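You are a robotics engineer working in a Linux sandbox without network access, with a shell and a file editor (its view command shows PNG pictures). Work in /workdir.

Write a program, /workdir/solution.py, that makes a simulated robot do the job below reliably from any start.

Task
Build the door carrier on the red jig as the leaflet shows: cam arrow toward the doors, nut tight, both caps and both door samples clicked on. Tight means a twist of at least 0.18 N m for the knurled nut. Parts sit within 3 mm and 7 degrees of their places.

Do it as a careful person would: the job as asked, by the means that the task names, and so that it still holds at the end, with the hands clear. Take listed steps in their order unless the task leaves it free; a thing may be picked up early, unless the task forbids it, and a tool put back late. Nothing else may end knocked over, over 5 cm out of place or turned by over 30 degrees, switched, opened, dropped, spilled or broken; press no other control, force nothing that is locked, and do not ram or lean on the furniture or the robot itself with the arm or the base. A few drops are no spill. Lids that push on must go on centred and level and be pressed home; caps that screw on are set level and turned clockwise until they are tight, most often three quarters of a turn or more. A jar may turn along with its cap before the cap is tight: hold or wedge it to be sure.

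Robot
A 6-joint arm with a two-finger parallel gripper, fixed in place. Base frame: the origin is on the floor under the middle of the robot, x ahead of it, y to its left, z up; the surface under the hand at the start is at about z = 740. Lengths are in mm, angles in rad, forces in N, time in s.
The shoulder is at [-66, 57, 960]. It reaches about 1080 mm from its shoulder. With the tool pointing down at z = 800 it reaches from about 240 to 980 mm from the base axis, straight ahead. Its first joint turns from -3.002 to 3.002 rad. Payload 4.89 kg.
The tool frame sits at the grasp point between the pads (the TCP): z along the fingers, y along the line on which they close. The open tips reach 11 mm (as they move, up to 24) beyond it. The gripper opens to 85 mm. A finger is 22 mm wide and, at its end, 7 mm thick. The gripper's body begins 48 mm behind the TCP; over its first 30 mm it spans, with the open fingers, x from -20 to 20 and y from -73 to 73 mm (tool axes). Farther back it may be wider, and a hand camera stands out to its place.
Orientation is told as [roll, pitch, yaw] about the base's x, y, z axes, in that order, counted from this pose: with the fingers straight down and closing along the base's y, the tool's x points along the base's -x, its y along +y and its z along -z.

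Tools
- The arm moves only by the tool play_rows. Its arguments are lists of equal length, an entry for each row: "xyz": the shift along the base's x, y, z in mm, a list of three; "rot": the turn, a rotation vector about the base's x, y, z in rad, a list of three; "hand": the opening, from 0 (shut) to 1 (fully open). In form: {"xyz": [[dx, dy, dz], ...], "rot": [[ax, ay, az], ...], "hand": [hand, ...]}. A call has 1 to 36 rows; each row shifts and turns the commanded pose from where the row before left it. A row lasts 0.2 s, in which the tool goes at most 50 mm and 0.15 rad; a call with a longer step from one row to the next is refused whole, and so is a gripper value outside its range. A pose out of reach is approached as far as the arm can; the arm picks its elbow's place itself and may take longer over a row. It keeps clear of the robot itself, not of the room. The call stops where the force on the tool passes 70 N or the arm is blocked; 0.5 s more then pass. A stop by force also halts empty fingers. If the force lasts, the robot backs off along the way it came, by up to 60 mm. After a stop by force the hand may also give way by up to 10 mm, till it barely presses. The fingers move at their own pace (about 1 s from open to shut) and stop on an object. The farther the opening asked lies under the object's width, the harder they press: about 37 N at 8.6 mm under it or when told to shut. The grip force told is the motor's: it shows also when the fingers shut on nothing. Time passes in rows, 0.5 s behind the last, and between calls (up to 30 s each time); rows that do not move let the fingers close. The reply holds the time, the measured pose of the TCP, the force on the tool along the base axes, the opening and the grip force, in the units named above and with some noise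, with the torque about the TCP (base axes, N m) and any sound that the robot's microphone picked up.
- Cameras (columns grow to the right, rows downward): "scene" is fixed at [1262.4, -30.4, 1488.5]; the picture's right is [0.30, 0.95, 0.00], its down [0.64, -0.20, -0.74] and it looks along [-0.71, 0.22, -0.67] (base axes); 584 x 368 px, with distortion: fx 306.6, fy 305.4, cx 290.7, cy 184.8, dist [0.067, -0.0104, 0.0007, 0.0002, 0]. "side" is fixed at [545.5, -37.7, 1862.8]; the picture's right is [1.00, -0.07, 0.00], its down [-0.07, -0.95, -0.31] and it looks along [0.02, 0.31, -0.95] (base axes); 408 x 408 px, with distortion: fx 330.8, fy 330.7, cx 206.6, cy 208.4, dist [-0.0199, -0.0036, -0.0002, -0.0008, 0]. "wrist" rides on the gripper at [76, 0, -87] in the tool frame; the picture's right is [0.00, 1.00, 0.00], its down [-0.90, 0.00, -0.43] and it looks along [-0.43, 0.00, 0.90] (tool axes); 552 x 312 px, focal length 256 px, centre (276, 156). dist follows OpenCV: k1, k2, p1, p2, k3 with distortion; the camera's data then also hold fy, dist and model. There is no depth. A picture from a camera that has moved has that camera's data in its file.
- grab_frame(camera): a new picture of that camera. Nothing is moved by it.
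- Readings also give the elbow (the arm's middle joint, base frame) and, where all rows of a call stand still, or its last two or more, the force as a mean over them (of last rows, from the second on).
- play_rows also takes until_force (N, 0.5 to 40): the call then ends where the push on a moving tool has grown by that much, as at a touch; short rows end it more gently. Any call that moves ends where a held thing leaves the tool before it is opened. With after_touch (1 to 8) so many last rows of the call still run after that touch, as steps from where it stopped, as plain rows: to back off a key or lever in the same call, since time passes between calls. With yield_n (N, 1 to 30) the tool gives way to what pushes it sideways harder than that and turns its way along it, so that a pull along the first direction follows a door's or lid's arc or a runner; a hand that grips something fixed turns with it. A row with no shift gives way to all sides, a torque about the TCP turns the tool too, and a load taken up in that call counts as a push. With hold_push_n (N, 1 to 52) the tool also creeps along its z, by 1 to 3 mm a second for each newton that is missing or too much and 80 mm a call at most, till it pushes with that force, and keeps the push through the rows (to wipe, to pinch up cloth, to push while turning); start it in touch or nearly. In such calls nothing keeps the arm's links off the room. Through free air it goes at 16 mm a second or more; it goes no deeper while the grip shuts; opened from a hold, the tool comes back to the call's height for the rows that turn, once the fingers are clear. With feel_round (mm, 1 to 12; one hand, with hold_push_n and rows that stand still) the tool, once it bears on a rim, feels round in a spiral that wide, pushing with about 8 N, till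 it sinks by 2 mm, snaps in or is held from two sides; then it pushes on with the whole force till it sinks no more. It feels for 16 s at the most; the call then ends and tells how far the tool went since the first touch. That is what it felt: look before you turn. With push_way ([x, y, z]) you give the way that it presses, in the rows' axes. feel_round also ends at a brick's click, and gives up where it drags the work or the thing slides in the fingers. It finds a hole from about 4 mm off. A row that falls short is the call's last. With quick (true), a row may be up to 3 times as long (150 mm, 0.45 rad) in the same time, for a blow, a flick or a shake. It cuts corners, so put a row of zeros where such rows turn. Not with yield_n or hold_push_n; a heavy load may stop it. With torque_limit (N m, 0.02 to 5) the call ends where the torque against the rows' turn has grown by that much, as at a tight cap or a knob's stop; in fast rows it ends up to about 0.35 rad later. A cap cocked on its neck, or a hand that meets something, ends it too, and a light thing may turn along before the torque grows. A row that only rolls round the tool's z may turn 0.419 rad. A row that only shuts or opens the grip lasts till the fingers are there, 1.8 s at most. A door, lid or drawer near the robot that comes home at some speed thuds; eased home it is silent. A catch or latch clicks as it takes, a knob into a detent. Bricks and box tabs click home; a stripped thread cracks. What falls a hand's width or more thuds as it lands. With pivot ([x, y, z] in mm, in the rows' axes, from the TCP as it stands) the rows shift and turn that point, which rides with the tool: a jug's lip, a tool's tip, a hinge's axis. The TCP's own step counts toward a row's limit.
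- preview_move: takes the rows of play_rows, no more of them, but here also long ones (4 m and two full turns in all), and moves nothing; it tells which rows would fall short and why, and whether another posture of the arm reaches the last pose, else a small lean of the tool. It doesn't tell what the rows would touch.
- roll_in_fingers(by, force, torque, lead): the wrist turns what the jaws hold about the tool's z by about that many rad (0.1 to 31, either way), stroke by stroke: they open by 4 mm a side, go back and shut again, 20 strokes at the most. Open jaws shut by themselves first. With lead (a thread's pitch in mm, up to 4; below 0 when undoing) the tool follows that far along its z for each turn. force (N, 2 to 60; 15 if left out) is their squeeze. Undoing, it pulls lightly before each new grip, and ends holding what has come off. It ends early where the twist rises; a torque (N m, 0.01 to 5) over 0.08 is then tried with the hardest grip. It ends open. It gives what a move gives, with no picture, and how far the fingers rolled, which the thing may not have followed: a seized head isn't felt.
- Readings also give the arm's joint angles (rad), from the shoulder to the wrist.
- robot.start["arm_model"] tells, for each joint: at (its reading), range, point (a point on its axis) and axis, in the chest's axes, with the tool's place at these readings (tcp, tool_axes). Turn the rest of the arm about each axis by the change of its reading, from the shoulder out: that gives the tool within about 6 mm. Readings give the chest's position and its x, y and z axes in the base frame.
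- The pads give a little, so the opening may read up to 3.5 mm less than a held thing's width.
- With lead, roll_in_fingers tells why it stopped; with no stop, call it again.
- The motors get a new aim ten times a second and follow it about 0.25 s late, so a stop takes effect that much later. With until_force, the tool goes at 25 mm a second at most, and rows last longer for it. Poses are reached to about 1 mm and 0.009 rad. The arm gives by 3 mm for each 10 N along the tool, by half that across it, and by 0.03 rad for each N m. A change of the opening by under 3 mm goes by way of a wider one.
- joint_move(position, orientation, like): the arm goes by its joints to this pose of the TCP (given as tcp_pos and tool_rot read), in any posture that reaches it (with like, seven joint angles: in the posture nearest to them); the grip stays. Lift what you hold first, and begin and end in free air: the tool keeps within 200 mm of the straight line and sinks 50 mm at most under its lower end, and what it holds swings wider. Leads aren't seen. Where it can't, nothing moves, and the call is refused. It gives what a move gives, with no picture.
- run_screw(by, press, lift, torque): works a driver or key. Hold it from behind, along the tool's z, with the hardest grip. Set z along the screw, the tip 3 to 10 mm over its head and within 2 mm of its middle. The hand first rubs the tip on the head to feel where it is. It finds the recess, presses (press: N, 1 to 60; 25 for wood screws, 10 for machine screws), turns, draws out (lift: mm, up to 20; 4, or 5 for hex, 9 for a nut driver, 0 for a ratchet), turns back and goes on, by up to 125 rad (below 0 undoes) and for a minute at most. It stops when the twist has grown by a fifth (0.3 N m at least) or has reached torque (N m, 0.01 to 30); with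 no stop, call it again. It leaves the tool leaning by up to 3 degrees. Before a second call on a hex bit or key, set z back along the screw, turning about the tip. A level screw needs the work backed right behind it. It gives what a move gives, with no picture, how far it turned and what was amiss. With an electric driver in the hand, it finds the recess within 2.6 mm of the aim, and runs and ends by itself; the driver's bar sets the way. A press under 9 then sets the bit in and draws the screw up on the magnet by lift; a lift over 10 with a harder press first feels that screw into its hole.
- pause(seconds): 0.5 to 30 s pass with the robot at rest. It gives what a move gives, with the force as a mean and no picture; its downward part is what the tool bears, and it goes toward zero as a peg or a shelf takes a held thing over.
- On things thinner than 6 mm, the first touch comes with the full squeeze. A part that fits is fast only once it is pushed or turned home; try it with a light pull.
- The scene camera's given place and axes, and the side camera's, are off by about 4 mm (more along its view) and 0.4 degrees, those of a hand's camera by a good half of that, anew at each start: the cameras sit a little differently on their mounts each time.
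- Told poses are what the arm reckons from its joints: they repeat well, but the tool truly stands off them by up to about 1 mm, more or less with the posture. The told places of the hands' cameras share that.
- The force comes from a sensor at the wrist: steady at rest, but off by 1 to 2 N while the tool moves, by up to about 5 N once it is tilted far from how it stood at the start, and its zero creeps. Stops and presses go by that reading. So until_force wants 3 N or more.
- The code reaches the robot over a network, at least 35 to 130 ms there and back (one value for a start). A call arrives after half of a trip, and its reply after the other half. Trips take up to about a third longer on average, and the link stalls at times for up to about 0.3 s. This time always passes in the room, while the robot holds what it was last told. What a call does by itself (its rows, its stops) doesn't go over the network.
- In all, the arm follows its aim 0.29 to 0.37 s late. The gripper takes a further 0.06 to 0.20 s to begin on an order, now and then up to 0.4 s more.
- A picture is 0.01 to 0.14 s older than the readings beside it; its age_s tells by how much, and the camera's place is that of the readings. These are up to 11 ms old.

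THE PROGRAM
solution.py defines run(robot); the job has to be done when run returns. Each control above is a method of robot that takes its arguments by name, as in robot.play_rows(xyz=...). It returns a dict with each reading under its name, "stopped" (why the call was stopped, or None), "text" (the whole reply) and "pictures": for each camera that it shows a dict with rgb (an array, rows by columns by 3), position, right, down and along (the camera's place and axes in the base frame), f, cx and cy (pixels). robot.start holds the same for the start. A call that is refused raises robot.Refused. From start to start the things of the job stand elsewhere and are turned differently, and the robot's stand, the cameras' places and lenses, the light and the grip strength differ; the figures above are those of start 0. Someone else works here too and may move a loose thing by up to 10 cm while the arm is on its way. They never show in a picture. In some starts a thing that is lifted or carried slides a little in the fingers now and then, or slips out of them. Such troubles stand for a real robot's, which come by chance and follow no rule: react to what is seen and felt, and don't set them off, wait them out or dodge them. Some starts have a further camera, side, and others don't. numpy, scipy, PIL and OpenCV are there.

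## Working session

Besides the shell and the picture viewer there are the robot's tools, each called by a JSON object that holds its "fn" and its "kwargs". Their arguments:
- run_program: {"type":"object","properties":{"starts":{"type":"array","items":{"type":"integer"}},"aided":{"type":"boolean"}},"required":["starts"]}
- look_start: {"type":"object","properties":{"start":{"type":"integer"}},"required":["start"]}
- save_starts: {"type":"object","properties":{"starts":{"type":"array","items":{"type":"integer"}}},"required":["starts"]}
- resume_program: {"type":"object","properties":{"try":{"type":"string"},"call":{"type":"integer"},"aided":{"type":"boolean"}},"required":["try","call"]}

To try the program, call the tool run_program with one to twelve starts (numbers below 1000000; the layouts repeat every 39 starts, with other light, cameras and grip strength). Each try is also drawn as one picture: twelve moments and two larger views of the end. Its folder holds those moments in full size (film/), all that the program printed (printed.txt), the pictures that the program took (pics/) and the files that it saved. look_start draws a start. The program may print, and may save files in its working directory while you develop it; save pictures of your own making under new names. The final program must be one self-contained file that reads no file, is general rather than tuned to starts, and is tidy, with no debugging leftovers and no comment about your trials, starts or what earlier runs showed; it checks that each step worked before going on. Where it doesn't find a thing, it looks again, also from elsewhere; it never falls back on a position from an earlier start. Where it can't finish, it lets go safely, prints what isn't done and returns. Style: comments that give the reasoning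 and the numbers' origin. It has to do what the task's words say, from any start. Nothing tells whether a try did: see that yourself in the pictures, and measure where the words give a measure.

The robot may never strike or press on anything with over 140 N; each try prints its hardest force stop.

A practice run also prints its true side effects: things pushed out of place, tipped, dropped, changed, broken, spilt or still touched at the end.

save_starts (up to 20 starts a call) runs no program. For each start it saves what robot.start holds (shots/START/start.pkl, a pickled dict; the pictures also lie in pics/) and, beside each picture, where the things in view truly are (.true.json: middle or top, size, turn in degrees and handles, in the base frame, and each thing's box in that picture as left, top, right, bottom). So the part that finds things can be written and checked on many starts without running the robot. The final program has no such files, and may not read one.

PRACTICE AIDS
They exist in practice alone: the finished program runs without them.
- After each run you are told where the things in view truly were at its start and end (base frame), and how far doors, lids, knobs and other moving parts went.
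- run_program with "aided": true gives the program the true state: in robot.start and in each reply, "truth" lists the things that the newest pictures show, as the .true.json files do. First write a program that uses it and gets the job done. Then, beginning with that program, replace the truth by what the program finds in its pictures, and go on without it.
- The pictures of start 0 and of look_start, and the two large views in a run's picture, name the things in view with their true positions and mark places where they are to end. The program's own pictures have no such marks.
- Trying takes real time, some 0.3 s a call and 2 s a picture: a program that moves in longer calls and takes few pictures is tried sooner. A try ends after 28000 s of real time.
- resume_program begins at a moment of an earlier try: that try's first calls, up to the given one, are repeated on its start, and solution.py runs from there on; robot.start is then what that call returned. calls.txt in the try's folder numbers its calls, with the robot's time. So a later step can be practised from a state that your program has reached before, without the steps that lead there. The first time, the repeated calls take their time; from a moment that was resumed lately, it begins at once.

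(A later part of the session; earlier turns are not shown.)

```bash
cd /workdir; cat src/a_geometry.py src/b_shapes.py
```

```text
import collections
import functools
import itertools

import cv2
import numpy as np
from scipy import ndimage
from scipy.spatial import ConvexHull
from scipy.spatial.distance import cdist
from scipy.spatial.transform import Rotation

cv2.setNumThreads(1)


# ======================================================================================
# Poses (4 x 4 matrices, mm) and shapes
# ======================================================================================

X, Y, Z = np.eye(3)
rad = np.radians


def unit(v):
    return v / np.maximum(np.linalg.norm(v, axis=-1, keepdims=True), 1e-9)


def pose(at=(0, 0, 0), turn=(0, 0, 0)):
    """A pose from a position and a rotation vector or matrix."""
    T = np.eye(4)
    turn = np.asarray(turn, float)
    T[:3, :3] = turn if turn.ndim == 2 else cv2.Rodrigues(turn)[0]
    T[:3, 3] = at
    return T


def flat(x, y, z, yaw=0.0):
    return pose((x, y, z), Z * yaw)


def inv(T):
    return pose(-T[:3, :3].T @ T[:3, 3], T[:3, :3].T)


def apply(T, points):
    return np.asarray(points, float) @ T[:3, :3].T + T[:3, 3]


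def shifted(T, by):
    return pose(T[:3, 3] + by, T[:3, :3])


def rotvec(R):
    return Rotation.from_matrix(R[:3, :3]).as_rotvec()


def yaw_of(T):
    return np.arctan2(T[1, 0], T[0, 0])


def tilt_of(T):
    return np.arccos(np.clip(T[2, 2], -1, 1))


def wrap(angle):
    return (angle + np.pi) % (2 * np.pi) - np.pi


def turn_between(a, b):
    """The shortest rotation (as a vector) that takes direction a to direction b."""
    axis = np.cross(a, b)
    if np.linalg.norm(axis) < 1e-6:
        axis = np.cross(a, X if abs(a[0]) < 0.9 else Y)
    return unit(axis) * np.arccos(np.clip(np.dot(a, b), -1, 1))


def disc(radius):
    """A round kernel for widening or narrowing masks and maps."""
    k = np.arange(-int(radius), int(radius) + 1)
    return (np.hypot(k, k[:, None]) <= radius + 0.3).astype(np.uint8)


def ring(outline, z):
    return np.c_[outline, np.full(len(outline), float(z))]


def circle(r, x=0.0, y=0.0, n=24):
    a = np.arange(n) * 2 * np.pi / n
    return np.c_[x + r * np.cos(a), y + r * np.sin(a)]


def rect(x0, x1, y0, y1):
    return np.array([(x0, y0), (x1, y0), (x1, y1), (x0, y1)], float)


def mirrored(right_half):
    half = np.array(right_half, float)
    return np.r_[half, half[::-1] * (-1, 1)]


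def prism(outline, z0, z1):
    """A convex solid is kept as its two end rings, corner by corner."""
    return np.array([ring(outline, z0), ring(outline, z1)])


def box(x0, x1, y0, y1, z0, z1):
    return prism(rect(x0, x1, y0, y1), z0, z1)


def faces(solid):
    """Outward normals and offsets of a solid's side faces, then of its two ends."""
    low, high = solid
    middle = solid.mean(axis=(0, 1))
    side = np.cross(np.roll(high, -1, 0) - low, high - np.roll(low, -1, 0))
    end = np.cross(low - low.mean(0), np.roll(low, -1, 0) - low.mean(0)).sum(0)
    normals = unit(np.r_[side, [end, end]])
    points = np.r_[low, [low[0], high[0]]]
    normals *= np.sign(((points - middle) * normals).sum(1))[:, None]
    return normals, (normals * points).sum(1)


def hidden(eye, points, normals, offsets):
    """Which points a convex solid hides from the eye (clipping of the lines of sight)."""
    room = offsets - 0.15 - points @ normals.T
    rate = (eye - points) @ normals.T
    t = room / np.where(np.abs(rate) < 1e-9, 1e-9, rate)
    enter = np.where(rate < 0, t, 0).max(1)
    leave = np.where(rate >= 0, t, 1).min(1)
    return enter < leave


class Shape:
    """Convex solids plus flat marks (hole rims, labels), sampled along their edges.

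    Solids in `bulk` hide things and stand in the way, but their edges are not matched.
    A mark is (closed outline, normal of the face it lies on).
    """

    def __init__(self, solids, marks=(), bulk=(), step=2.5):
        self.solids = list(solids) + list(bulk)
        self.faces = [faces(s) for s in self.solids]
        self.corners = np.concatenate([s.reshape(-1, 3) for s in self.solids])
        self.middle = (self.corners.min(0) + self.corners.max(0)) / 2
        self.radius = np.linalg.norm(self.corners - self.middle, axis=1).max()
        rows = [np.zeros((0, 12))]
        for k, (low, high) in enumerate(solids):
            normals, n, edges = self.faces[k][0], len(low), []
            for i in range(n):
                j = (i + 1) % n
                edges += [(low[i], low[j], normals[i], normals[n]),
                          (high[i], high[j], normals[i], normals[n + 1]),
                          (low[j], high[j], normals[i], normals[j])]
            samples = self._sample(edges, step)
            for other, (normals, offsets) in enumerate(self.faces):
                if other != k:  # a joint between two solids shows no edge
                    samples = samples[(samples[:, :3] @ normals.T - offsets).max(1) > 0.3]
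            rows.append(samples)
        unmarked = sum(map(len, rows))
        for outline, normal in marks:
            edges = [(a, b, normal, normal) for a, b in zip(outline, np.roll(outline, -1, 0))]
            rows.append(self._sample(edges, step / 2))
        self.points, self.along, self.side_a, self.side_b = np.split(np.concatenate(rows), 4, axis=1)
        self.marked = np.arange(len(self.points)) >= unmarked
        # Facets of a round side show an edge only where they form the outline.
        self.smooth = ((self.side_a * self.side_b).sum(1) > 0.9) & ~self.marked

    def skin(self):
        """Points on the surface, close enough that no finger fits between them."""
        step = 4.0 if self.radius < 60 else 6.0 if self.radius < 240 else 14.0
        return np.concatenate([self._skin(s, step) for s in self.solids])

    def centre(self):
        """The centre of mass, taking all solids to be equally dense."""
        pieces = []
        for solid in self.solids:
            corners = solid.reshape(-1, 3)
            pieces += [np.r_[face, [corners.mean(0)]] for face in corners[ConvexHull(corners).simplices]]
        return np.average(np.mean(pieces, 1), 0, np.abs(np.linalg.det(np.diff(pieces, axis=1))))

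    def lowest(self, T):
        return apply(T, self.corners)[:, 2].min()

    def lying(self, R, x, y, level):
        """The pose, turned by R, that touches the level and has its centre over (x, y)."""
        T = pose(turn=R[:3, :3]) @ pose(-self.centre)
        return shifted(T, (x, y, level - self.lowest(T)))

    @staticmethod
    def _sample(edges, step):
        rows = []
        for a, b, side_a, side_b in edges:
            n = max(1, round(np.linalg.norm(b - a) / step))
            points = a + np.outer((np.arange(n) + 0.5) / n, b - a)
            rows.append(np.c_[points, np.tile(np.r_[unit(b - a), side_a, side_b], (n, 1))])
        return np.concatenate(rows)

    @staticmethod
    def _skin(solid, step):
        low, high = solid
        lines = []
        for t in np.linspace(0, 1, int(np.linalg.norm(high - low, axis=1).max() / step) + 2):
            loop = low + t * (high - low)
            middle = loop.mean(0)
            inward = int(np.linalg.norm(loop - middle, axis=1).max() / step) + 1 if t in (0, 1) else 1
            for k in range(inward):
                a = loop + (middle - loop) * k / inward
                for p, q in zip(a, np.roll(a, -1, 0)):
                    lines.append(np.linspace(p, q, int(np.linalg.norm(q - p) / step) + 1, endpoint=False))
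        points = np.concatenate(lines)
        return points[np.unique(np.round(points * 1.5 / step), axis=0, return_index=True)[1]]

    def hides(self, T, eye, points):
        """Which points (base frame) this shape, standing at T, hides from the eye."""
        back = inv(T)
        eye, points = apply(back, eye), apply(back, points)
        sight = unit(points - eye)
        near = np.flatnonzero(np.linalg.norm(np.cross(self.middle - eye, sight), axis=1) < self.radius)
        out = np.zeros(len(points), bool)
        for normals, offsets in self.faces if len(near) else ():
            out[near] |= hidden(eye, points[near], normals, offsets)
        return out

    def visible(self, T, eye):
        """Indices of the edge samples that can show from the eye."""
        sight = unit(apply(inv(T), eye) - self.points)
        a, b = (sight * self.side_a).sum(1), (sight * self.side_b).sum(1)
        index = np.flatnonzero(np.where(self.smooth, a * b < 0, np.maximum(a, b) > 0.05))
        return index[~self.hides(T, eye, apply(T, self.points[index]))]

    def depth_inside(self, points):
        """How deep points (own frame) lie inside the shape; below zero they are outside."""
        return np.max([(offsets[:, None] - normals @ points.T).min(0) for normals, offsets in self.faces], axis=0)


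# ======================================================================================
# The things of the job. Sizes in mm, measured on close pictures from several sides.
# Each shape's origin lies on its underside, under the hole or pin that locates it.
# ======================================================================================

def rod(r, x, y, z0, z1):
    return prism(circle(r, x, y, 16), z0, z1)


def pin(x, y, z0, z1):
    """An 8 mm pin whose last 4 mm taper."""
    return [rod(4, x, y, z0, z1 - 4), np.array([ring(circle(4, x, y, 16), z1 - 4), ring(circle(2.6, x, y, 16), z1)])]


def swept(profile, y0, y1):
    """A profile given in x and z, drawn out along y."""
    x, z = np.array(profile, float).T
    return np.array([np.c_[x, np.full(len(x), y), z] for y in (y0, y1)])


def rounded_box(x0, x1, y0, y1, z0, z1, r=2.5):
    """Rounded long edges count only where they form the outline, hence the fine facets."""
    a = rad([0, 22.5, 45, 67.5, 90])
    section = np.concatenate([np.c_[y + r * np.cos(a + k * np.pi / 2), z + r * np.sin(a + k * np.pi / 2)]
                              for k, (y, z) in enumerate([(y1 - r, z1 - r), (y0 + r, z1 - r),
                                                          (y0 + r, z0 + r), (y1 - r, z0 + r)])])
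    return np.array([np.c_[np.full(len(section), x), section] for x in (x0, x1)])


def on_top(outline, z):
    return ring(outline, z), Z


def arm_seat(side):
    """An arm's place on the jig: on pins 40 and 70 mm from the stud, 45 degrees off the middle."""
    return flat(0, 0, 100, rad(-90 + 45 * side)) @ flat(40, 0, 0)


JIG_LABEL = box(-25.5, 25.5, -150.1, -131, 10.8, 10.9)


def jig_shape():
    """Origin: on the table under the stud; the doors come at -y, the dampers at +y."""
    solids = [prism(mirrored([(129.8, -165), (169.7, -110), (60.5, 64)]), 0, 10.9),
              prism(mirrored([(44.8, -75.2), (74.7, -45.3), (74.7, 61.4)]), 92.6, 99.9),
              box(-6.8, 6.8, -6.8, 6.8, 99.9, 122.1), rod(4.75, 0, 0, 122.1, 138.5),
              box(-61.8, 61.8, 33.6, 55.8, 99.9, 108.4)]
    marks = [(JIG_LABEL[1], Z)]
    for side in (-1, 1):
        marks.append(on_top(rect(7.4 * side, 58.7 * side, 37.2, 52.1), 108.4))
        on_arm = pin(0, 0, -0.1, 17.1) + pin(30, 0, -0.1, 17.1) + [
            box(120.6, 138.2, -24.6, 24.6, -89.1, -22.5),
            box(120.6, 138.2, 18.6, 24.6, -22.5, -16), box(120.6, 138.2, -24.6, -18.6, -22.5, -16)]
        solids += [apply(arm_seat(side), s) for s in on_arm]
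    return Shape(solids, marks, bulk=[rod(22, 0, 0, 10.9, 92.6)], step=4)


def board_shape(side):
    """side is +1 for the right board and -1 for the left, its mirror image."""
    fittings = [box(-97, -61, 11, 59, 12, 44), box(-97, -61, -129, -78, 12, 22), rod(3, -6.5, -30.5, 12, 18)]
    fittings += [box(x, x + 7, y, y + 16, 12, 33) for x in (53.5, 79) for y in (41, 133)]
    return Shape([box(-115, 115, -165, 165, 0, 12)], bulk=[s * (side, 1, 1) for s in fittings], step=6)


def holder_shape(side):
    """The socket opens toward +x; the side block of the right holder lies at -y."""
    mouth = np.array([(61.2, -11.1, 3.5), (61.2, 11.1, 3.5), (61.2, 11.1, 19.6), (61.2, -11.1, 19.6)])
    return Shape([rounded_box(-20.2, 61.2, -15.9, 15.9, 0, 27),
                  rounded_box(4, 59, -28.9, -15.9, 2.5, 23.2) * (1, side, 1)],
                 [on_top(circle(3.8), 27), on_top(circle(7, 45), 27), on_top(rect(14, 19.9, -8.4, 8.4), 27),
                  on_top(rect(23, 28.9, -8.4, 8.4), 27), (mouth, X)])


def door_shape():
    """The panel's back lies at y = 0; the tongue points along +y, its middle at z = 86.5."""
    taper = np.array([[(-w, y, 86.5 - h), (w, y, 86.5 - h), (w, y, 86.5 + h), (-w, y, 86.5 + h)]
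                      for w, y, h in ((10.25, 43.7, 7.5), (6.05, 50.1, 3.5))])
    plate = swept([(31.5, 95.3), (-31.5, 95.3), (-31.5, 70), (-24, 62), (24, 62), (31.5, 70)], 0, 4.6)
    knob = swept(circle(10, 0, 49, 12), -35.5, -17.8)
    return Shape([box(-59.9, 59.9, -17.8, 0, 0, 99.8), plate, box(-12.5, 12.5, 4.6, 24.5, 75.5, 97.8),
                  box(-10.25, 10.25, 24.5, 43.7, 79, 94), taper], bulk=[knob], step=3)


def cam_shape():
    """A disc drawn out to a nose along +x, which carries the arrow."""
    a = rad(np.linspace(53.5, 306.5, 27))
    outline = np.r_[28 * np.c_[np.cos(a), np.sin(a)], [(41.2, -1.6), (41.2, 1.6)]]
    return Shape([prism(outline, 0, 12)], [on_top(rect(-7.3, 7.3, -7.3, 7.3), 12),
                                           on_top([(21.7, -7.5), (38, 0), (21.7, 7.5)], 12)])


def washer_shape(r, height, hole):
    return Shape([prism(circle(r, n=32), 0, height)],
                 [on_top(circle(hole), height), (ring(circle(hole), 0), -Z)])


LEAFLET_SLOPE = pose((0, 0, 9), X * rad(60))  # an A3 sheet that leans back by 30 degrees
SHAPES = {
    "jig": jig_shape(),
    "left board": board_shape(-1),
    "right board": board_shape(1),
    "leaflet": Shape([apply(LEAFLET_SLOPE, box(-210, 210, 0, 297, -2, 0))],
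                     bulk=[np.array([[(x, 2, 0), (x, 200, 0), (x, 125, 215)] for x in (-200, 200)], float)], step=8),
    "arm": Shape([box(-20.5, 48.2, -18, 18, 0, 12.5),
                  swept([(48.2, 0), (110.4, -22), (110.4, -9.5), (48.2, 12.5)], -18, 18),
                  box(110.4, 203.4, -18, 18, -22, -9.5), box(200.3, 203.4, -18, 18, -9.5, 11.8),
                  *pin(182, 0, -9.5, 36.4)],
                 [on_top(circle(4.4), 12.5), on_top(circle(4.4, 30), 12.5),  # the holes, then the two bends
                  on_top([(48.2, -13), (48.2, 13)], 12.5), on_top([(110.4, -13), (110.4, 13)], -9.5)], step=3),
    "left holder": holder_shape(-1),
    "right holder": holder_shape(1),
    "door": door_shape(),
    "damper": Shape([box(-25, 25, -6.9, 6.9, 0, 17.8),
                     np.array([np.c_[np.full(16, x), circle(1.9, 0, 4.8, 16)] for x in (25, 38)])], step=2),
    "cam": cam_shape(),
    "nut": washer_shape(16.5, 14.7, 5.4),
    "bush": washer_shape(12.8, 7.7, 4.5),
    "cap": Shape([prism(circle(9.9, n=32), 0, 12.8),
                  np.array([ring(circle(9.9, n=32), 12.8), ring(circle(9.1, n=32), 13.8)])],
                 [(ring(circle(4.3), 0), -Z)]),
}
PARTS = {"arm": 2, "door": 2, "left holder": 1, "right holder": 1, "cam": 1, "nut": 1, "damper": 2, "bush": 2, "cap": 2}
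BOARDS = ("left board", "right board")
SIDES = {1: "right", -1: "left"}
ROUND = ("nut", "bush", "cap")  # any turn about their own z is as good as another
TWO_FACED = ("nut", "bush")  # and these are the same upside down
COLOUR_OF = {**dict.fromkeys(SHAPES, "grey"), "jig": "red", "left board": "wood", "right board": "wood",
             "leaflet": "white", "damper": "blue", "bush": "brass", "cam": "dark", "cap": "dark"}


@functools.lru_cache(None)
def rests(kind):
    """The turns (upright first) in which a part lies still: tipping it by 13 degrees lifts it."""
    shape, ups = SHAPES[kind], [Z]
    if shape.radius > 150:
        return [np.eye(4)]
    for up in -ConvexHull(shape.corners).equations[:, :3]:
        tipped = apply(pose(turn=turn_between(Z, up)), unit(ring(circle(np.tan(rad(13))), 1)))
        heights = ((shape.centre - shape.corners) @ np.r_[[up], tipped].T).max(0)
        like = [np.cos(np.arccos(u[2]) - np.arccos(np.clip(up[2], -1, 1))) if kind in ROUND else u @ up for u in ups]
        if heights[0] < heights[1:].min() + 0.06 and max(like) < np.cos(rad(15)) and (up[2] > -0.9 or kind not in TWO_FACED):
            ups.append(unit(up))
    return [pose(turn=turn_between(up, Z)) for up in ups]


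# The hand. Its camera sits in the tool frame as the robot's description gives it.
HAND_CAMERA = pose((75.6, 0, -87), np.array([(0, 1, 0), (-0.9027, 0, -0.4303), (-0.4303, 0, 0.9027)]).T)
FULL_OPENING = 85.0


def tip_reach(opening):
    """How far the tips stand beyond the TCP: they ride on links of 57 mm (11 open, 24 shut)."""
    return np.sqrt(57.05 ** 2 - (opening / 2 - 5.2) ** 2) - 32.6


@functools.lru_cache(None)
def finger_shape(opening):
    """What the fingers hide in the hand camera's picture, with a millimetre to spare."""
    h, tip = opening / 2, tip_reach(opening)
    one = [box(-12, 12, h - 1, h + 8, tip - 38, tip + 1), box(-10, 10, h + 7, h + 15, tip - 38, tip - 4),
           box(-16, 16, h - 1, h + 20, tip - 58, tip - 36), box(-15, 15, h + 15, h + 36, tip - 56, tip - 37),
           np.array([ring(rect(-15, 15, h + 15, h + 36), tip - 45), ring(rect(-15, 15, 45, 75), -70)])]
    return Shape([], bulk=one + [s * (1, -1, 1) for s in one])


def hand_boxes(opening, shut=None):
    """Boxes (low and high corners, y >= 0 half) round the hand while it shuts down to `shut`."""
    shut = opening if shut is None else shut
    h, inner, high, low = opening / 2, shut / 2, tip_reach(opening), tip_reach(shut)
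    return np.array([
        [(-11, inner, high - 8), (11, h + 7.5, low)],  # tips
        [(-11, inner, high - 38), (11, h + 14, low - 6)],  # fingers
        [(-16, inner, high - 58), (16, h + 32, low - 36)],  # knuckles
        [(-19, -9, -50), (19, min(h + 44, 74), low - 52)],  # links
        [(-30, -9, -90), (30, 46, -50)], [(-19, -9, -90), (19, 74, -48)],  # body
        [(-43, -9, -290), (43, 45, -85)],  # flange and wrist
        [(40, -9, -130), (108, 20, -72)], [(-60, -9, -128), (-30, 25, -76)],  # camera, cable box
    ], float)


@functools.lru_cache(None)
def hand_skin(opening, shut):
    """Points on those boxes, 12 mm apart and up to the flange."""
    points = []
    for low, high in hand_boxes(opening, shut):
        low = np.maximum(low, (-200, 0, -200))
        grid = np.meshgrid(*[np.linspace(a, b, int((b - a) / 12) + 2) for a, b in zip(low, high)])
        grid = np.stack(grid, -1).reshape(-1, 3)
        points.append(grid[((grid == low) | (grid == high)).any(1)])
    points = np.concatenate(points)
    return np.r_[points, points * (1, -1, 1)]
```

```bash
cd /workdir; cat src/e_find.py src/f_scout.py src/h_steps.py
```

```text
# ======================================================================================
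# Finding things: colour tells where to try, outlines which way round, edges the exact pose
# ======================================================================================

def open_pixels(view, world, but):
    """Where a new thing could show: over the table, and behind neither the hand nor a known thing."""
    covered = np.zeros(view.rgb.shape[:2], np.uint8)
    for shape, T in view.screens + world.screens(*but):
        raised = [s for s in shape.solids if shape.radius < 150 or s[..., 2].max() > 15]  # slabs bear things
        covered |= view.mask(raised + [JIG_LABEL] * (shape is SHAPES["jig"]), T)
    return (cv2.dilate(covered, disc(2)) == 0) & (view.rgb.max(2) > 0)


class Evidence:
    """Where some views show one colour, drawn on level grids as if seen from above."""

    def __init__(self, world, views, colour, but=()):
        self.world, self.views, self.maps = world, views, []
        for view in views:
            known = open_pixels(view, world, but)
            if colour in ("grey", "dark", "wood"):  # beyond the table's edge, the room has these colours
                rows, columns = np.indices(known.shape)
                known &= world.top[world.cells(view.on_level(np.dstack([columns, rows]), world.table))] > 8
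            self.maps.append(np.dstack([view.tones[colour] * known, known]).astype(np.float32))

    def plans(self, centre, cells, cell):
        """Grid points (rows along y), and for each view the grids "shows the colour" and "shows at all"."""
        steps = np.arange(-cells, cells + 1) * cell
        points = centre + np.stack([*np.meshgrid(steps, steps), np.zeros((len(steps),) * 2)], -1)
        return points, np.array([cv2.split(cv2.remap(m, v.project(points).astype(np.float32), None, cv2.INTER_LINEAR))
                                 for v, m in zip(self.views, self.maps)])

    def blobs(self, centre, reach, radius, count):
        """The likeliest middles, best first, of patches of about that radius on the table."""
        cell = np.clip(radius / 5, 3, 8)
        points, plans = self.plans(centre, int(reach / cell), cell)
        coloured, known = plans.sum(0)
        plan = coloured / (known + 0.3) * (self.world.top[self.world.cells(points)] > -10)
        patch = (cv2.GaussianBlur(plan, (0, 0), 0.6 * radius / cell)
                 - 0.8 * cv2.GaussianBlur(plan, (0, 0), 1.5 * radius / cell))
        peaks = (patch >= ndimage.maximum_filter(patch, int(1.4 * radius / cell) | 1)) & (patch > 0.04)
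        return points[peaks][np.argsort(-patch[peaks])[:count]]

    @staticmethod
    def stencil(kind, T, eye, centre, cells, cell):
        """A thing's coloured outline on a grid as seen from the eye, and a rim round it, each summing to 1."""
        def outline(solids):
            rays = [apply(T, s.reshape(-1, 3)) - eye for s in solids]
            on_grid = [eye + r * (centre[2] - eye[2]) / np.minimum(r[:, 2:], -1) for r in rays]
            return painted((2 * cells + 1,) * 2, [(p - centre)[:, :2] / cell + cells for p in on_grid])
        solids = SHAPES[kind].solids
        inner = outline(solids) > outline(solids[1:2] if kind in ("jig", "damper") else [])  # plate and rod are grey
        rim = cv2.dilate(inner.astype(np.uint8), disc(4)) > inner
        return [(m / max(m.sum(), 1)).astype(np.float32) for m in (inner, rim)]

    def match(self, kind, T):
        """Near 1 where the views show just this outline in this colour, 0 where they show none of it."""
        return self.search(kind, [T], 0)[0][0]

    def search(self, kind, poses, reach):
        """(match, pose), best first, for some poses, each shifted level by up to `reach` to suit best."""
        shape = SHAPES[kind]
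        centre = np.mean([apply(T, shape.middle) for T in poses], axis=0)
        pixel = min(np.linalg.norm(v.eye - centre) / v.f for v in self.views)
        cell = np.clip(max(shape.radius / 22, 1.2 * pixel), 0.8, 6)
        own, free = int(1.5 * shape.radius / cell) + 5, int(reach / cell)
        shown = [(v, p) for v, p in zip(self.views, self.plans(centre, own + free, cell)[1]) if p[1].mean() > 0.1]
        found = []
        for T in poses if shown else ():
            votes, voters = 0, 0.3
            for view, (coloured, known) in shown:
                inner, rim = self.stencil(kind, T, view.eye, centre, own, cell)
                votes += cv2.matchTemplate(coloured, inner - 0.7 * rim, cv2.TM_CCORR)
                voters += cv2.matchTemplate(known, inner, cv2.TM_CCORR)
            _, best, _, (x, y) = cv2.minMaxLoc(votes / voters)
            found.append((best, shifted(T, np.array([x - free, y - free, 0]) * cell)))
        return sorted(found, key=lambda f: -f[0]) or [(0.0, poses[0])]


def alike(kind, A, B, mm, angle):
    shape = SHAPES[kind]
    along = abs(A[:3, 2] @ B[:3, 2]) if kind in TWO_FACED else A[:3, 2] @ B[:3, 2]
    turned = np.arccos(np.clip(along, -1, 1)) if kind in ROUND else np.linalg.norm(rotvec(A @ inv(B)))
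    return np.linalg.norm(apply(A, shape.centre) - apply(B, shape.centre)) < mm and turned < angle


def poses_at(kind, x, y, level, coarse=False):
    """The thing in each of its rests and at all yaws. From afar, a small part's rests all look alike."""
    shape = SHAPES[kind]
    step = 6 if shape.radius > 150 else 10 if shape.radius > 60 else 15
    return [shape.lying(flat(0, 0, 0, yaw) @ rest, x, y, level) for rest in rests(kind)[:1 if coarse and shape.radius < 40 else None]
            for yaw in rad(np.arange(0, 1 if kind in ROUND and abs(rest[2, 2]) > 0.9 else 360, step * (1 + coarse)))]


def distinct(kind, found, count, mm=10, angle=rad(35)):
    kept = []
    for match, T in sorted(found, key=lambda f: -f[0]):
        if len(kept) < count and not any(alike(kind, T, other, mm, angle) for _, other in kept):
            kept.append((match, T))
    return kept


def find_table(world, overviews, start):
    """Set the table's outline and the cameras' casts. Returns views of the fixed cameras' first
    pictures, or None if the overviews show no table.

    In the hand camera's overviews the table is the bluest eighth. The fixed cameras learn its
    colour there and add what lies beyond the overviews, leaving out the robot's blue joints.
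    """
    def table_in(views):
        points, plans = Evidence(world, views, "table").plans(np.r_[world.kinematics.foot[:2], world.table], 150, 10)
        return points, plans[:, 0].max(0) > 0.6

    def largest(patches):
        labels, _ = ndimage.label(ndimage.binary_opening(patches))
        return labels == 1 + np.bincount(labels.ravel(), minlength=2)[1:].argmax()

    seen = np.concatenate([chroma(v.rgb)[::3, ::3].reshape(-1, 2) for v in overviews])
    overviews[0].camera.learn_cast(seen[np.argsort(seen[:, 0] - seen[:, 1])[:len(seen) // 8]])
    points, table = table_in(overviews)
    near_part, fixed = points[largest(table)], []
    if len(near_part) < 2000:  # under 0.2 square metres
        return None
    joint = Shape([], bulk=[rod(125, 0, 0, -100, 100)])
    for view in [View(picture) for name, picture in start["pictures"].items() if name != "wrist"]:
        view.screens = [(joint, pose(np.add(start["chest position"], at))) for at in start["arm_model"]["point"]]
        x, y = view.project(near_part[view.sees(near_part)]).astype(int).T
        if len(x) > 300:
            view.camera.learn_cast(chroma(view.rgb)[y, x])
            fixed.append(view)
            beyond = ~np.any([v.sees(points.reshape(-1, 3)) for v in overviews], axis=0).reshape(table.shape)
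            table |= table_in([view])[1] & ndimage.binary_dilation(beyond, iterations=2)
    world.set_outline(points[largest(table)])
    return fixed


def find_large(world, views, kind, centre, reach, but=()):
    """The best fit near a centre of the jig, a board or the leaflet, which stand level on the table."""
    shape, best = SHAPES[kind], Fit(None, 0.0, 0)
    evidence = Evidence(world, views, COLOUR_OF[kind], but)
    for x, y, _ in evidence.blobs(np.r_[centre[:2], world.table + shape.middle[2] * (kind != "jig")], reach, 130, 3):
        if any(COLOUR_OF[t.kind] == COLOUR_OF[kind] and np.hypot(*(t.middle[:2] - (x, y))) < 200
               for t in world.things if t not in but):
            continue
        for match, T in distinct(kind, evidence.search(kind, poses_at(kind, x, y, world.table), 110), 3, 30, rad(15)):
            result = fit(shape, T, views, [8, 8, 0, 0, 0, 0.05], world.screens(*but))
            if match > 0.15 and result.score * result.count > best.score * best.count:
                best = result
        if best.score > 0.5:
            break
    return best.T if best.score > 0.33 else None


def board_load(side):
    """The kinds that a board has seats for, with their poses on it."""
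    return [("arm", flat(-79 * side, 54.7, 44, rad(-90))), ("door", flat(60.8 * side, 94.8, 12, rad(90 * side))),
            (f"{SIDES[side]} holder", flat(67.5 * side + 1.5, -125, 12, rad(90)))]


def identify_board(world, views, T):
    """A board's slab looks the same either way round; what stands in its seats tells them apart."""
    evidence = Evidence(world, views, "grey")
    options = [(sum(evidence.search(kind, [T @ turn @ seat], 6)[0][0] for kind, seat in board_load(side)), side, k, turn)
               for side in SIDES for k, turn in enumerate((np.eye(4), flat(0, 0, 0, np.pi)))]
    _, side, _, turn = max(options)
    return side, T @ turn


def support_levels(world, x, y, radius):
    """Heights of the level faces (table, boards, the jig's base) within `radius` of a place."""
    levels = {world.table}
    for thing in world.all("jig", *BOARDS):
        slab, (normals, offsets) = thing.shape.solids[0], thing.shape.faces[0]
        outside = (normals[:-2] @ apply(inv(thing.T), (x, y, 0)) - offsets[:-2]).max()
        if outside < radius:
            levels.add(world.table + slab[1, 0, 2])
        if outside < -radius:
            levels.discard(world.table)
    return sorted(levels)


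def candidates(world, evidence, kind, x, y, reach, coarse=False):
    """(match, pose) of a part in each way of lying near a place, on a face that is there to bear it."""
    shape, found = SHAPES[kind], []
    for level in support_levels(world, x, y, shape.radius + reach):
        found += [(match, T) for match, T in evidence.search(kind, poses_at(kind, x, y, level, coarse), reach)
                  if level in support_levels(world, *apply(T, shape.middle)[:2], shape.radius / 2)]
    return found


def tipped(world, kind, T):
    """Poses like T, but leaning on something, toward all sides."""
    shape = SHAPES[kind]
    x, y, _ = apply(T, shape.centre)
    level = support_levels(world, x, y, shape.radius)[0]
    angles = (19, 38, 57) if shape.radius < 25 else (13, 26) if shape.radius < 60 else (10,)
    return [shape.lying(pose(turn=np.r_[axis, 0]) @ T, x, y, level)
            for angle in angles for axis in circle(rad(angle), n=8 if angle < 20 else 12)]


def locate(world, views, kind, x, y, reach, but=()):
    """The best fit of a loose part near a place, in whatever way it lies, or None.

    Its .match tells how well its colour suits, its .lead by what factor it beats other ways of lying.
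    """
    shape, others = SHAPES[kind], world.screens(*but)
    evidence = Evidence(world, views, COLOUR_OF[kind], but)
    fits = []

    def attempt(T, level):
        sigma = [2, 2, 0, 0, 0, 0.1] if level else [1.5, 1.5, 2, 0.12, 0.12, 0.12]
        result = fit(shape, T, views, sigma, others, pivot=shape.centre)
        result.level, result.match = level, evidence.match(kind, result.T)
        # Edges that show speak for a pose, missing ones against it. A free fit always finds a few more.
        result.rating = max(result.count * (result.score - 0.3), 1) * result.match * (1 if level else 0.85)
        if kind == "damper":  # only its low rod tells which side is up
            rod_points = apply(result.T, np.linspace((28, 0, 4.8), (37, 0, 4.8), 8))
            result.rating *= 1 + np.mean([v.tone_at("grey", rod_points) for v in views])
        fits.append(result)
        fits.sort(key=lambda f: -f.rating)

    found = candidates(world, evidence, kind, x, y, reach)
    lying = [f for rest in rests(kind) for f in distinct(kind, [f for f in found if f[1][2, :3] @ rest[2, :3] > 0.99], 3, 6)]
    lying.sort(key=lambda f: -f[0])
    leaning = [f for _, T in lying[:3] + [f for f in lying[3:] if tilt_of(f[1]) < 0.1][:2]
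               for f in evidence.search(kind, tipped(world, kind, T), 8)]
    least = 0.7 * max([match for match, _ in lying + leaning] + [0.15])
    for match, T in lying:
        if match > least:
            attempt(T, True)
    for T in [f.T for f in fits[:2]] + [T for match, T in distinct(kind, leaning, 6, 4, rad(22)) if match > least]:
        attempt(T, False)
    if not fits:
        return None
    for result in fits[:2]:
        attempt(result.T, result.level)
    best = next((f for f in fits if f.level and alike(kind, f.T, fits[0].T, 2.5, rad(7))), fits[0])
    best.lead = fits[0].rating / max([f.rating for f in fits if not alike(kind, f.T, best.T, 6, rad(25))] + [1e-3])
    if kind in TWO_FACED and best.T[2, 2] < 0:
        best.T = best.T @ pose(2 * shape.centre, X * np.pi)
    return best


def spot(world, views, kind, centre, reach, but=()):
    """Rough poses, likeliest first, of loose parts of a kind that the world does not know yet."""
    evidence = Evidence(world, views, COLOUR_OF[kind], but)
    size = np.sort(np.ptp(SHAPES[kind].corners, axis=0))
    found = []
    for x, y, _ in evidence.blobs(np.r_[centre[:2], world.table + 12], reach, np.sqrt(size[1] * size[2]) / 2, 6):
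        if np.hypot(*(world.kinematics.foot[:2] - (x, y))) < FARTHEST:
            found += candidates(world, evidence, kind, x, y, 8 + size[2] / 4, coarse=True)
    found = [(match + 0.5 * fit(SHAPES[kind], T, views, [2, 2, 0, 0, 0, 0.15], world.screens(*but)).score, T)
             for match, T in distinct(kind, found, 5, 0.8 * size[1:].mean(), 2 * np.pi) if match > 0.18]
    return [T for rating, T in sorted(found, key=lambda f: -f[0]) if rating > 0.35]


def refit(world, thing, views, sigma, **how):
    """Fit a known thing anew near its pose. A round one keeps its spin, which no picture shows."""
    result = fit(thing.shape, thing.T, views, sigma, world.screens(thing), **how)
    if thing.kind in ROUND:
        result.T[:3, :3] = (pose(turn=turn_between(thing.T[:3, 2], result.T[:3, 2])) @ thing.T)[:3, :3]
    return result


class Scout:
    """Moves the hand camera about to find the things, and again when one is not where it was."""

    def __init__(self, hand):
        self.hand, self.world = hand, hand.world
        self.jig = None
        self.views = []  # wide views that still hold true
        self.refuted = []  # (kind, place) of likenesses that a close look did not bear out

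    def survey(self):
        """Find the table, the jig, the leaflet and the boards, and the parts in the boards' seats."""
        world, start = self.world, self.hand.robot.start
        red = Evidence(world, [View(p) for p in start["pictures"].values()], "red").blobs(Z * world.table, 1100, 130, 1)
        for centre in [*red, *[apply(flat(0, 0, world.table, rad(a)), 650 * X) for a in (0, 70, -70, 130, -130)]]:
            self.views = self.overviews(centre)
            fixed = find_table(world, self.views, start)
            T = None if fixed is None else find_large(world, self.views, "jig", centre, 700)
            if T is not None:
                break
        else:
            raise Trouble("the jig is nowhere to be seen")
        self.jig = Thing("jig", T)
        world.things.append(self.jig)
        world.things.append(Thing("leaflet", self.find_large("leaflet", self.jig.middle, 600, also=fixed)))
        self.calibrate()
        for _ in BOARDS:
            side, T = identify_board(world, self.views, self.find_large("right board", self.jig.middle, 600))
            world.things += [Thing(f"{SIDES[side]} board", T)] + [Thing(kind, T @ seat) for kind, seat in board_load(side)]
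        for board in world.all(*BOARDS):
            heading = np.arctan2(*(self.jig.middle - board.middle)[1::-1])
            views = self.views[:3] + self.look(board.middle, 340, rad(20), heading, board)
            world.move(board, refit(world, board, views, [2, 2, 0, 0, 0, 0.01]).T)
            for part in world.riders(board):
                seen = refit(world, part, views, [2, 2, 0, 0, 0, 0.03])
                part.T, part.doubtful = seen.T, seen.score < 0.3

    def overviews(self, centre):
        """Three pictures from 390 mm up, above the leaflet's top, that take in 1.2 m of table."""
        foot, views = self.world.kinematics.foot, []
        out, bearing = np.linalg.norm((centre - foot)[:2]), np.arctan2(*(centre - foot)[1::-1])
        for side in (-1, 0, 1)[::1 if np.cross(centre - foot, self.hand.T[:3, 3] - foot)[2] < 0 else -1]:
            turned = flat(*foot[:2], self.world.table + 390, bearing + side * np.arctan(350 / out))
            self.hand.go(turned @ pose(X * np.clip(np.hypot(out, 300 * side) - 170, 380, 800), DOWN), FULL_OPENING)
            views.append(self.hand.picture())
        return views

    def look(self, *how):
        """Add a wide view. Returns it in a list, which is empty if there was no pose to take it from."""
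        taken = [view for view in [self.hand.look_at(*how)] if view]
        self.views += taken
        return taken

    def calibrate(self):
        """Correct the hand camera's mount on the jig, seen from four sides."""
        jig, camera = self.jig, self.hand.camera
        for _ in range(3):
            bearing, views = np.arctan2(jig.T[1, 3], jig.T[0, 3]), []
            for heading, distance in ((-135, 230), (-45, 170), (45, 230), (135, 170)):
                views += self.look(apply(jig.T, (0, -20, 100)), distance, rad(25), bearing + rad(heading), jig)
                if views and refit(self.world, jig, views[-1:], [4, 4, 3, 0, 0, 0.01]).score < 0.42:
                    break
            else:
                T = calibrate(jig.shape, jig.T, views)
                if min(fit(jig.shape, T, [v], [1, 1, 1, 0, 0, 0]).score for v in views) > 0.45:
                    jig.T = T
                    return
            camera.mount = np.eye(4)
            self.views = self.overviews(jig.middle)
            self.refind(jig)
        raise Trouble("the jig does not look as it should")

    def scan(self, centre, distance, count):
        """Yield the views at hand, then one new view after another of what is least seen near the centre."""
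        world, steps = self.world, np.arange(-800, 801, 25.0)
        points = np.r_[centre[:2], world.table + 18] + np.stack([*np.meshgrid(steps, steps), np.zeros((len(steps),) * 2)], -1)
        useful = (world.top[world.cells(points)] > 0) & (np.linalg.norm((points - world.kinematics.foot)[..., :2], axis=2) < FARTHEST)
        unseen = useful * (np.exp(-np.linalg.norm((points - centre)[..., :2], axis=2) / 150) + 0.01)
        views = list(self.views)
        for _ in range(count):
            if views:
                yield views
            for view in views:
                near = useful & (np.linalg.norm(points - view.eye, axis=2) < 1.5 * distance)
                unseen[near] *= 1 - 0.3 * view.sees(points[near]) - 0.6 * view.sees(points[near], world.screens())
            target = points[np.unravel_index(ndimage.gaussian_filter(unseen, 2.5).argmax(), unseen.shape)]
            near = np.linalg.norm(points - target, axis=2) < 0.4 * distance

            def gain(way):
                eye = apply(self.hand.stance(target, way[1], way[0], distance), HAND_CAMERA[:3, 3])
                hidden_there = np.any([shape.hides(T, eye, points[near]) for shape, T in world.screens()], axis=0)
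                return (unseen[near] @ ~hidden_there) * (1 - 0.1 * way[0])
            tilt, heading = max(itertools.product(rad([12, 38, 50]), rad(np.arange(0, 360, 45))), key=gain)
            views = self.look(target, distance, tilt, heading)
            unseen[near] *= 0.7
        if views:
            yield views

    def find_large(self, kind, centre, reach, but=(), also=()):
        for _ in self.scan(centre, 480, 5):
            T = find_large(self.world, [*self.views, *also], kind, centre, reach, but)
            if T is not None:
                return T
        raise Trouble(f"the {kind} is nowhere to be seen")

    def refind(self, thing):
        """Measure the jig or a board anew, which may have been moved. Returns whether it was."""
        world, before = self.world, thing.T
        self.look(thing.middle, 350, rad(12), None, thing)
        T = self.find_large(thing.kind, thing.middle, 250, [thing, *world.riders(thing), self.hand.held])
        if thing.kind in BOARDS and T[:3, 0] @ before[:3, 0] < 0:
            T = T @ flat(0, 0, 0, np.pi)
        options = []
        for T in (before, T):
            world.move(thing, T)
            options.append(refit(world, thing, self.views, [2, 2, 0, 0, 0, 0.015]))
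        world.move(thing, max(options, key=lambda f: f.score).T)
        return np.abs(apply(thing.T, thing.shape.corners) - apply(before, thing.shape.corners)).max() > 4

    def refresh(self, place):
        """Forget the old views, and measure the jig and the boards near a place anew."""
        self.views, self.refuted = [], []
        near = [t for t in self.world.all("jig", *BOARDS) if np.linalg.norm((t.middle - place)[:2]) < t.shape.radius + 80]
        return any([self.refind(thing) for thing in sorted(near, key=lambda t: np.linalg.norm(t.middle - place))])

    def inspect(self, thing):
        """Measure a loose part from close by, from more sides while in doubt. Returns whether it is there."""
        views, found = [], None
        for distance, tilt in ((170, 25), (150, 38), (150, 50), (170, 50)):
            # The later views face what tells the ways of lying apart: a round part's end, another's flank.
            telling = thing.T[:3, 2] if thing.kind in ROUND else np.cross(Z, thing.T[:3, 0])
            heading = np.arctan2(telling[1], telling[0]) + np.pi * len(views) if len(views) > 1 else None
            view = self.hand.look_at(thing.middle, distance * max(1, thing.shape.radius / 65), rad(tilt), heading, thing, views)
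            if view is None:
                break
            views.append(view)
            x, y, _ = apply(thing.T, thing.shape.centre)
            found = locate(self.world, views, thing.kind, x, y, 14 if found else 26, [thing])
            if not found or found.match < 0.2:
                return False
            thing.T, thing.level = found.T, found.level
            if len(views) > 1 and (found.lead > 1.4 or found.score < 0.35):
                break
        # Shadows and print can pass for a part in one picture, but not from two sides.
        thing.doubtful = not (found and found.score > (0.42 if len(views) > 1 else 0.62) and found.match > 0.3)
        return not thing.doubtful

    def find_part(self, kind, centre):
        """Find one more loose part of a kind, searching outward from a centre."""
        for views in self.scan(centre, 300, 18):
            for T in spot(self.world, views, kind, centre, 900):
                thing = Thing(kind, T)
                if any(k == kind and np.linalg.norm(place - thing.middle) < 20 for k, place in self.refuted):
                    continue
                self.refuted.append((kind, thing.middle))
                self.world.things.append(thing)
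                thing.doubtful = True
                if self.inspect(thing):
                    return
                self.world.things.remove(thing)
        raise Trouble(f"a {kind} is nowhere to be seen")

    def find_parts(self, centre):
        """Measure the doubtful parts again and find those that are missing."""
        for thing in self.world.loose():
            if thing.doubtful and not self.inspect(thing):
                self.world.things.remove(thing)
        for kind, count in PARTS.items():
            for _ in range(count - len(self.world.all(kind))):
                self.find_part(kind, centre)


# ======================================================================================
# The leaflet's steps
# ======================================================================================

class Step:
    """One part to put on.

    base: the step whose part carries the seat; place: the seat in that part's frame;
    entry: how far before the seat the part first meets something; along: the way it goes in;
    floor: the height on the part below which fingers would meet what lies round the seat.
    """

    def __init__(self, kind, name, base=None, place=None, entry=0.0, floor=-np.inf, along=-Z):
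        self.kind, self.name, self.base, self.place = kind, name, base, place
        self.entry, self.floor, self.along = entry, floor, along
        self.on_jig = base.on_jig @ place if base else np.eye(4)
        self.part = None  # the thing, once it is on

    def seat(self):
        return self.base.part.T @ self.place

    def way(self):
        return self.seat()[:3, :3] @ self.along


def leaflet_steps(jig):
    """The parts in the leaflet's order. Heights follow from the stack of parts under each."""
    def pair(kind, base, place, **more):
        return {side: Step(kind.format(word), f"{word} {kind.split()[-1]}", base[side], place(side), **more)
                for side, word in SIDES.items()}

    stand = Step("jig", "jig")
    stand.part = jig
    on_jig = dict.fromkeys(SIDES, stand)
    arms = pair("arm", on_jig, arm_seat, entry=17)
    dampers = pair("damper", on_jig, lambda side: flat(33 * side, 44.7, 100, rad(90 - 90 * side)), entry=9, floor=9.4)
    cam = Step("cam", "cam", stand, flat(0, 0, 112.8, rad(-90)), entry=26, floor=1)
    nut = Step("nut", "nut", stand, flat(0, 0, 124.8), entry=14, floor=2)
    bushes = pair("bush", arms, lambda side: flat(182, 0, -9.5), entry=46, floor=1)
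    holders = pair("{} holder", arms, lambda side: flat(182, 0, -1.5, rad(-90 * side)), entry=38, floor=3)
    caps = pair("cap", arms, lambda side: flat(182, 0, 26.8), entry=10, floor=1)
    doors = pair("door", holders, lambda side: flat(85.7, 0, -74.6, rad(90)), entry=27, along=Y)
    return [*arms.values(), *dampers.values(), cam, nut, *bushes.values(), *holders.values(), *caps.values(), *doors.values()]
```

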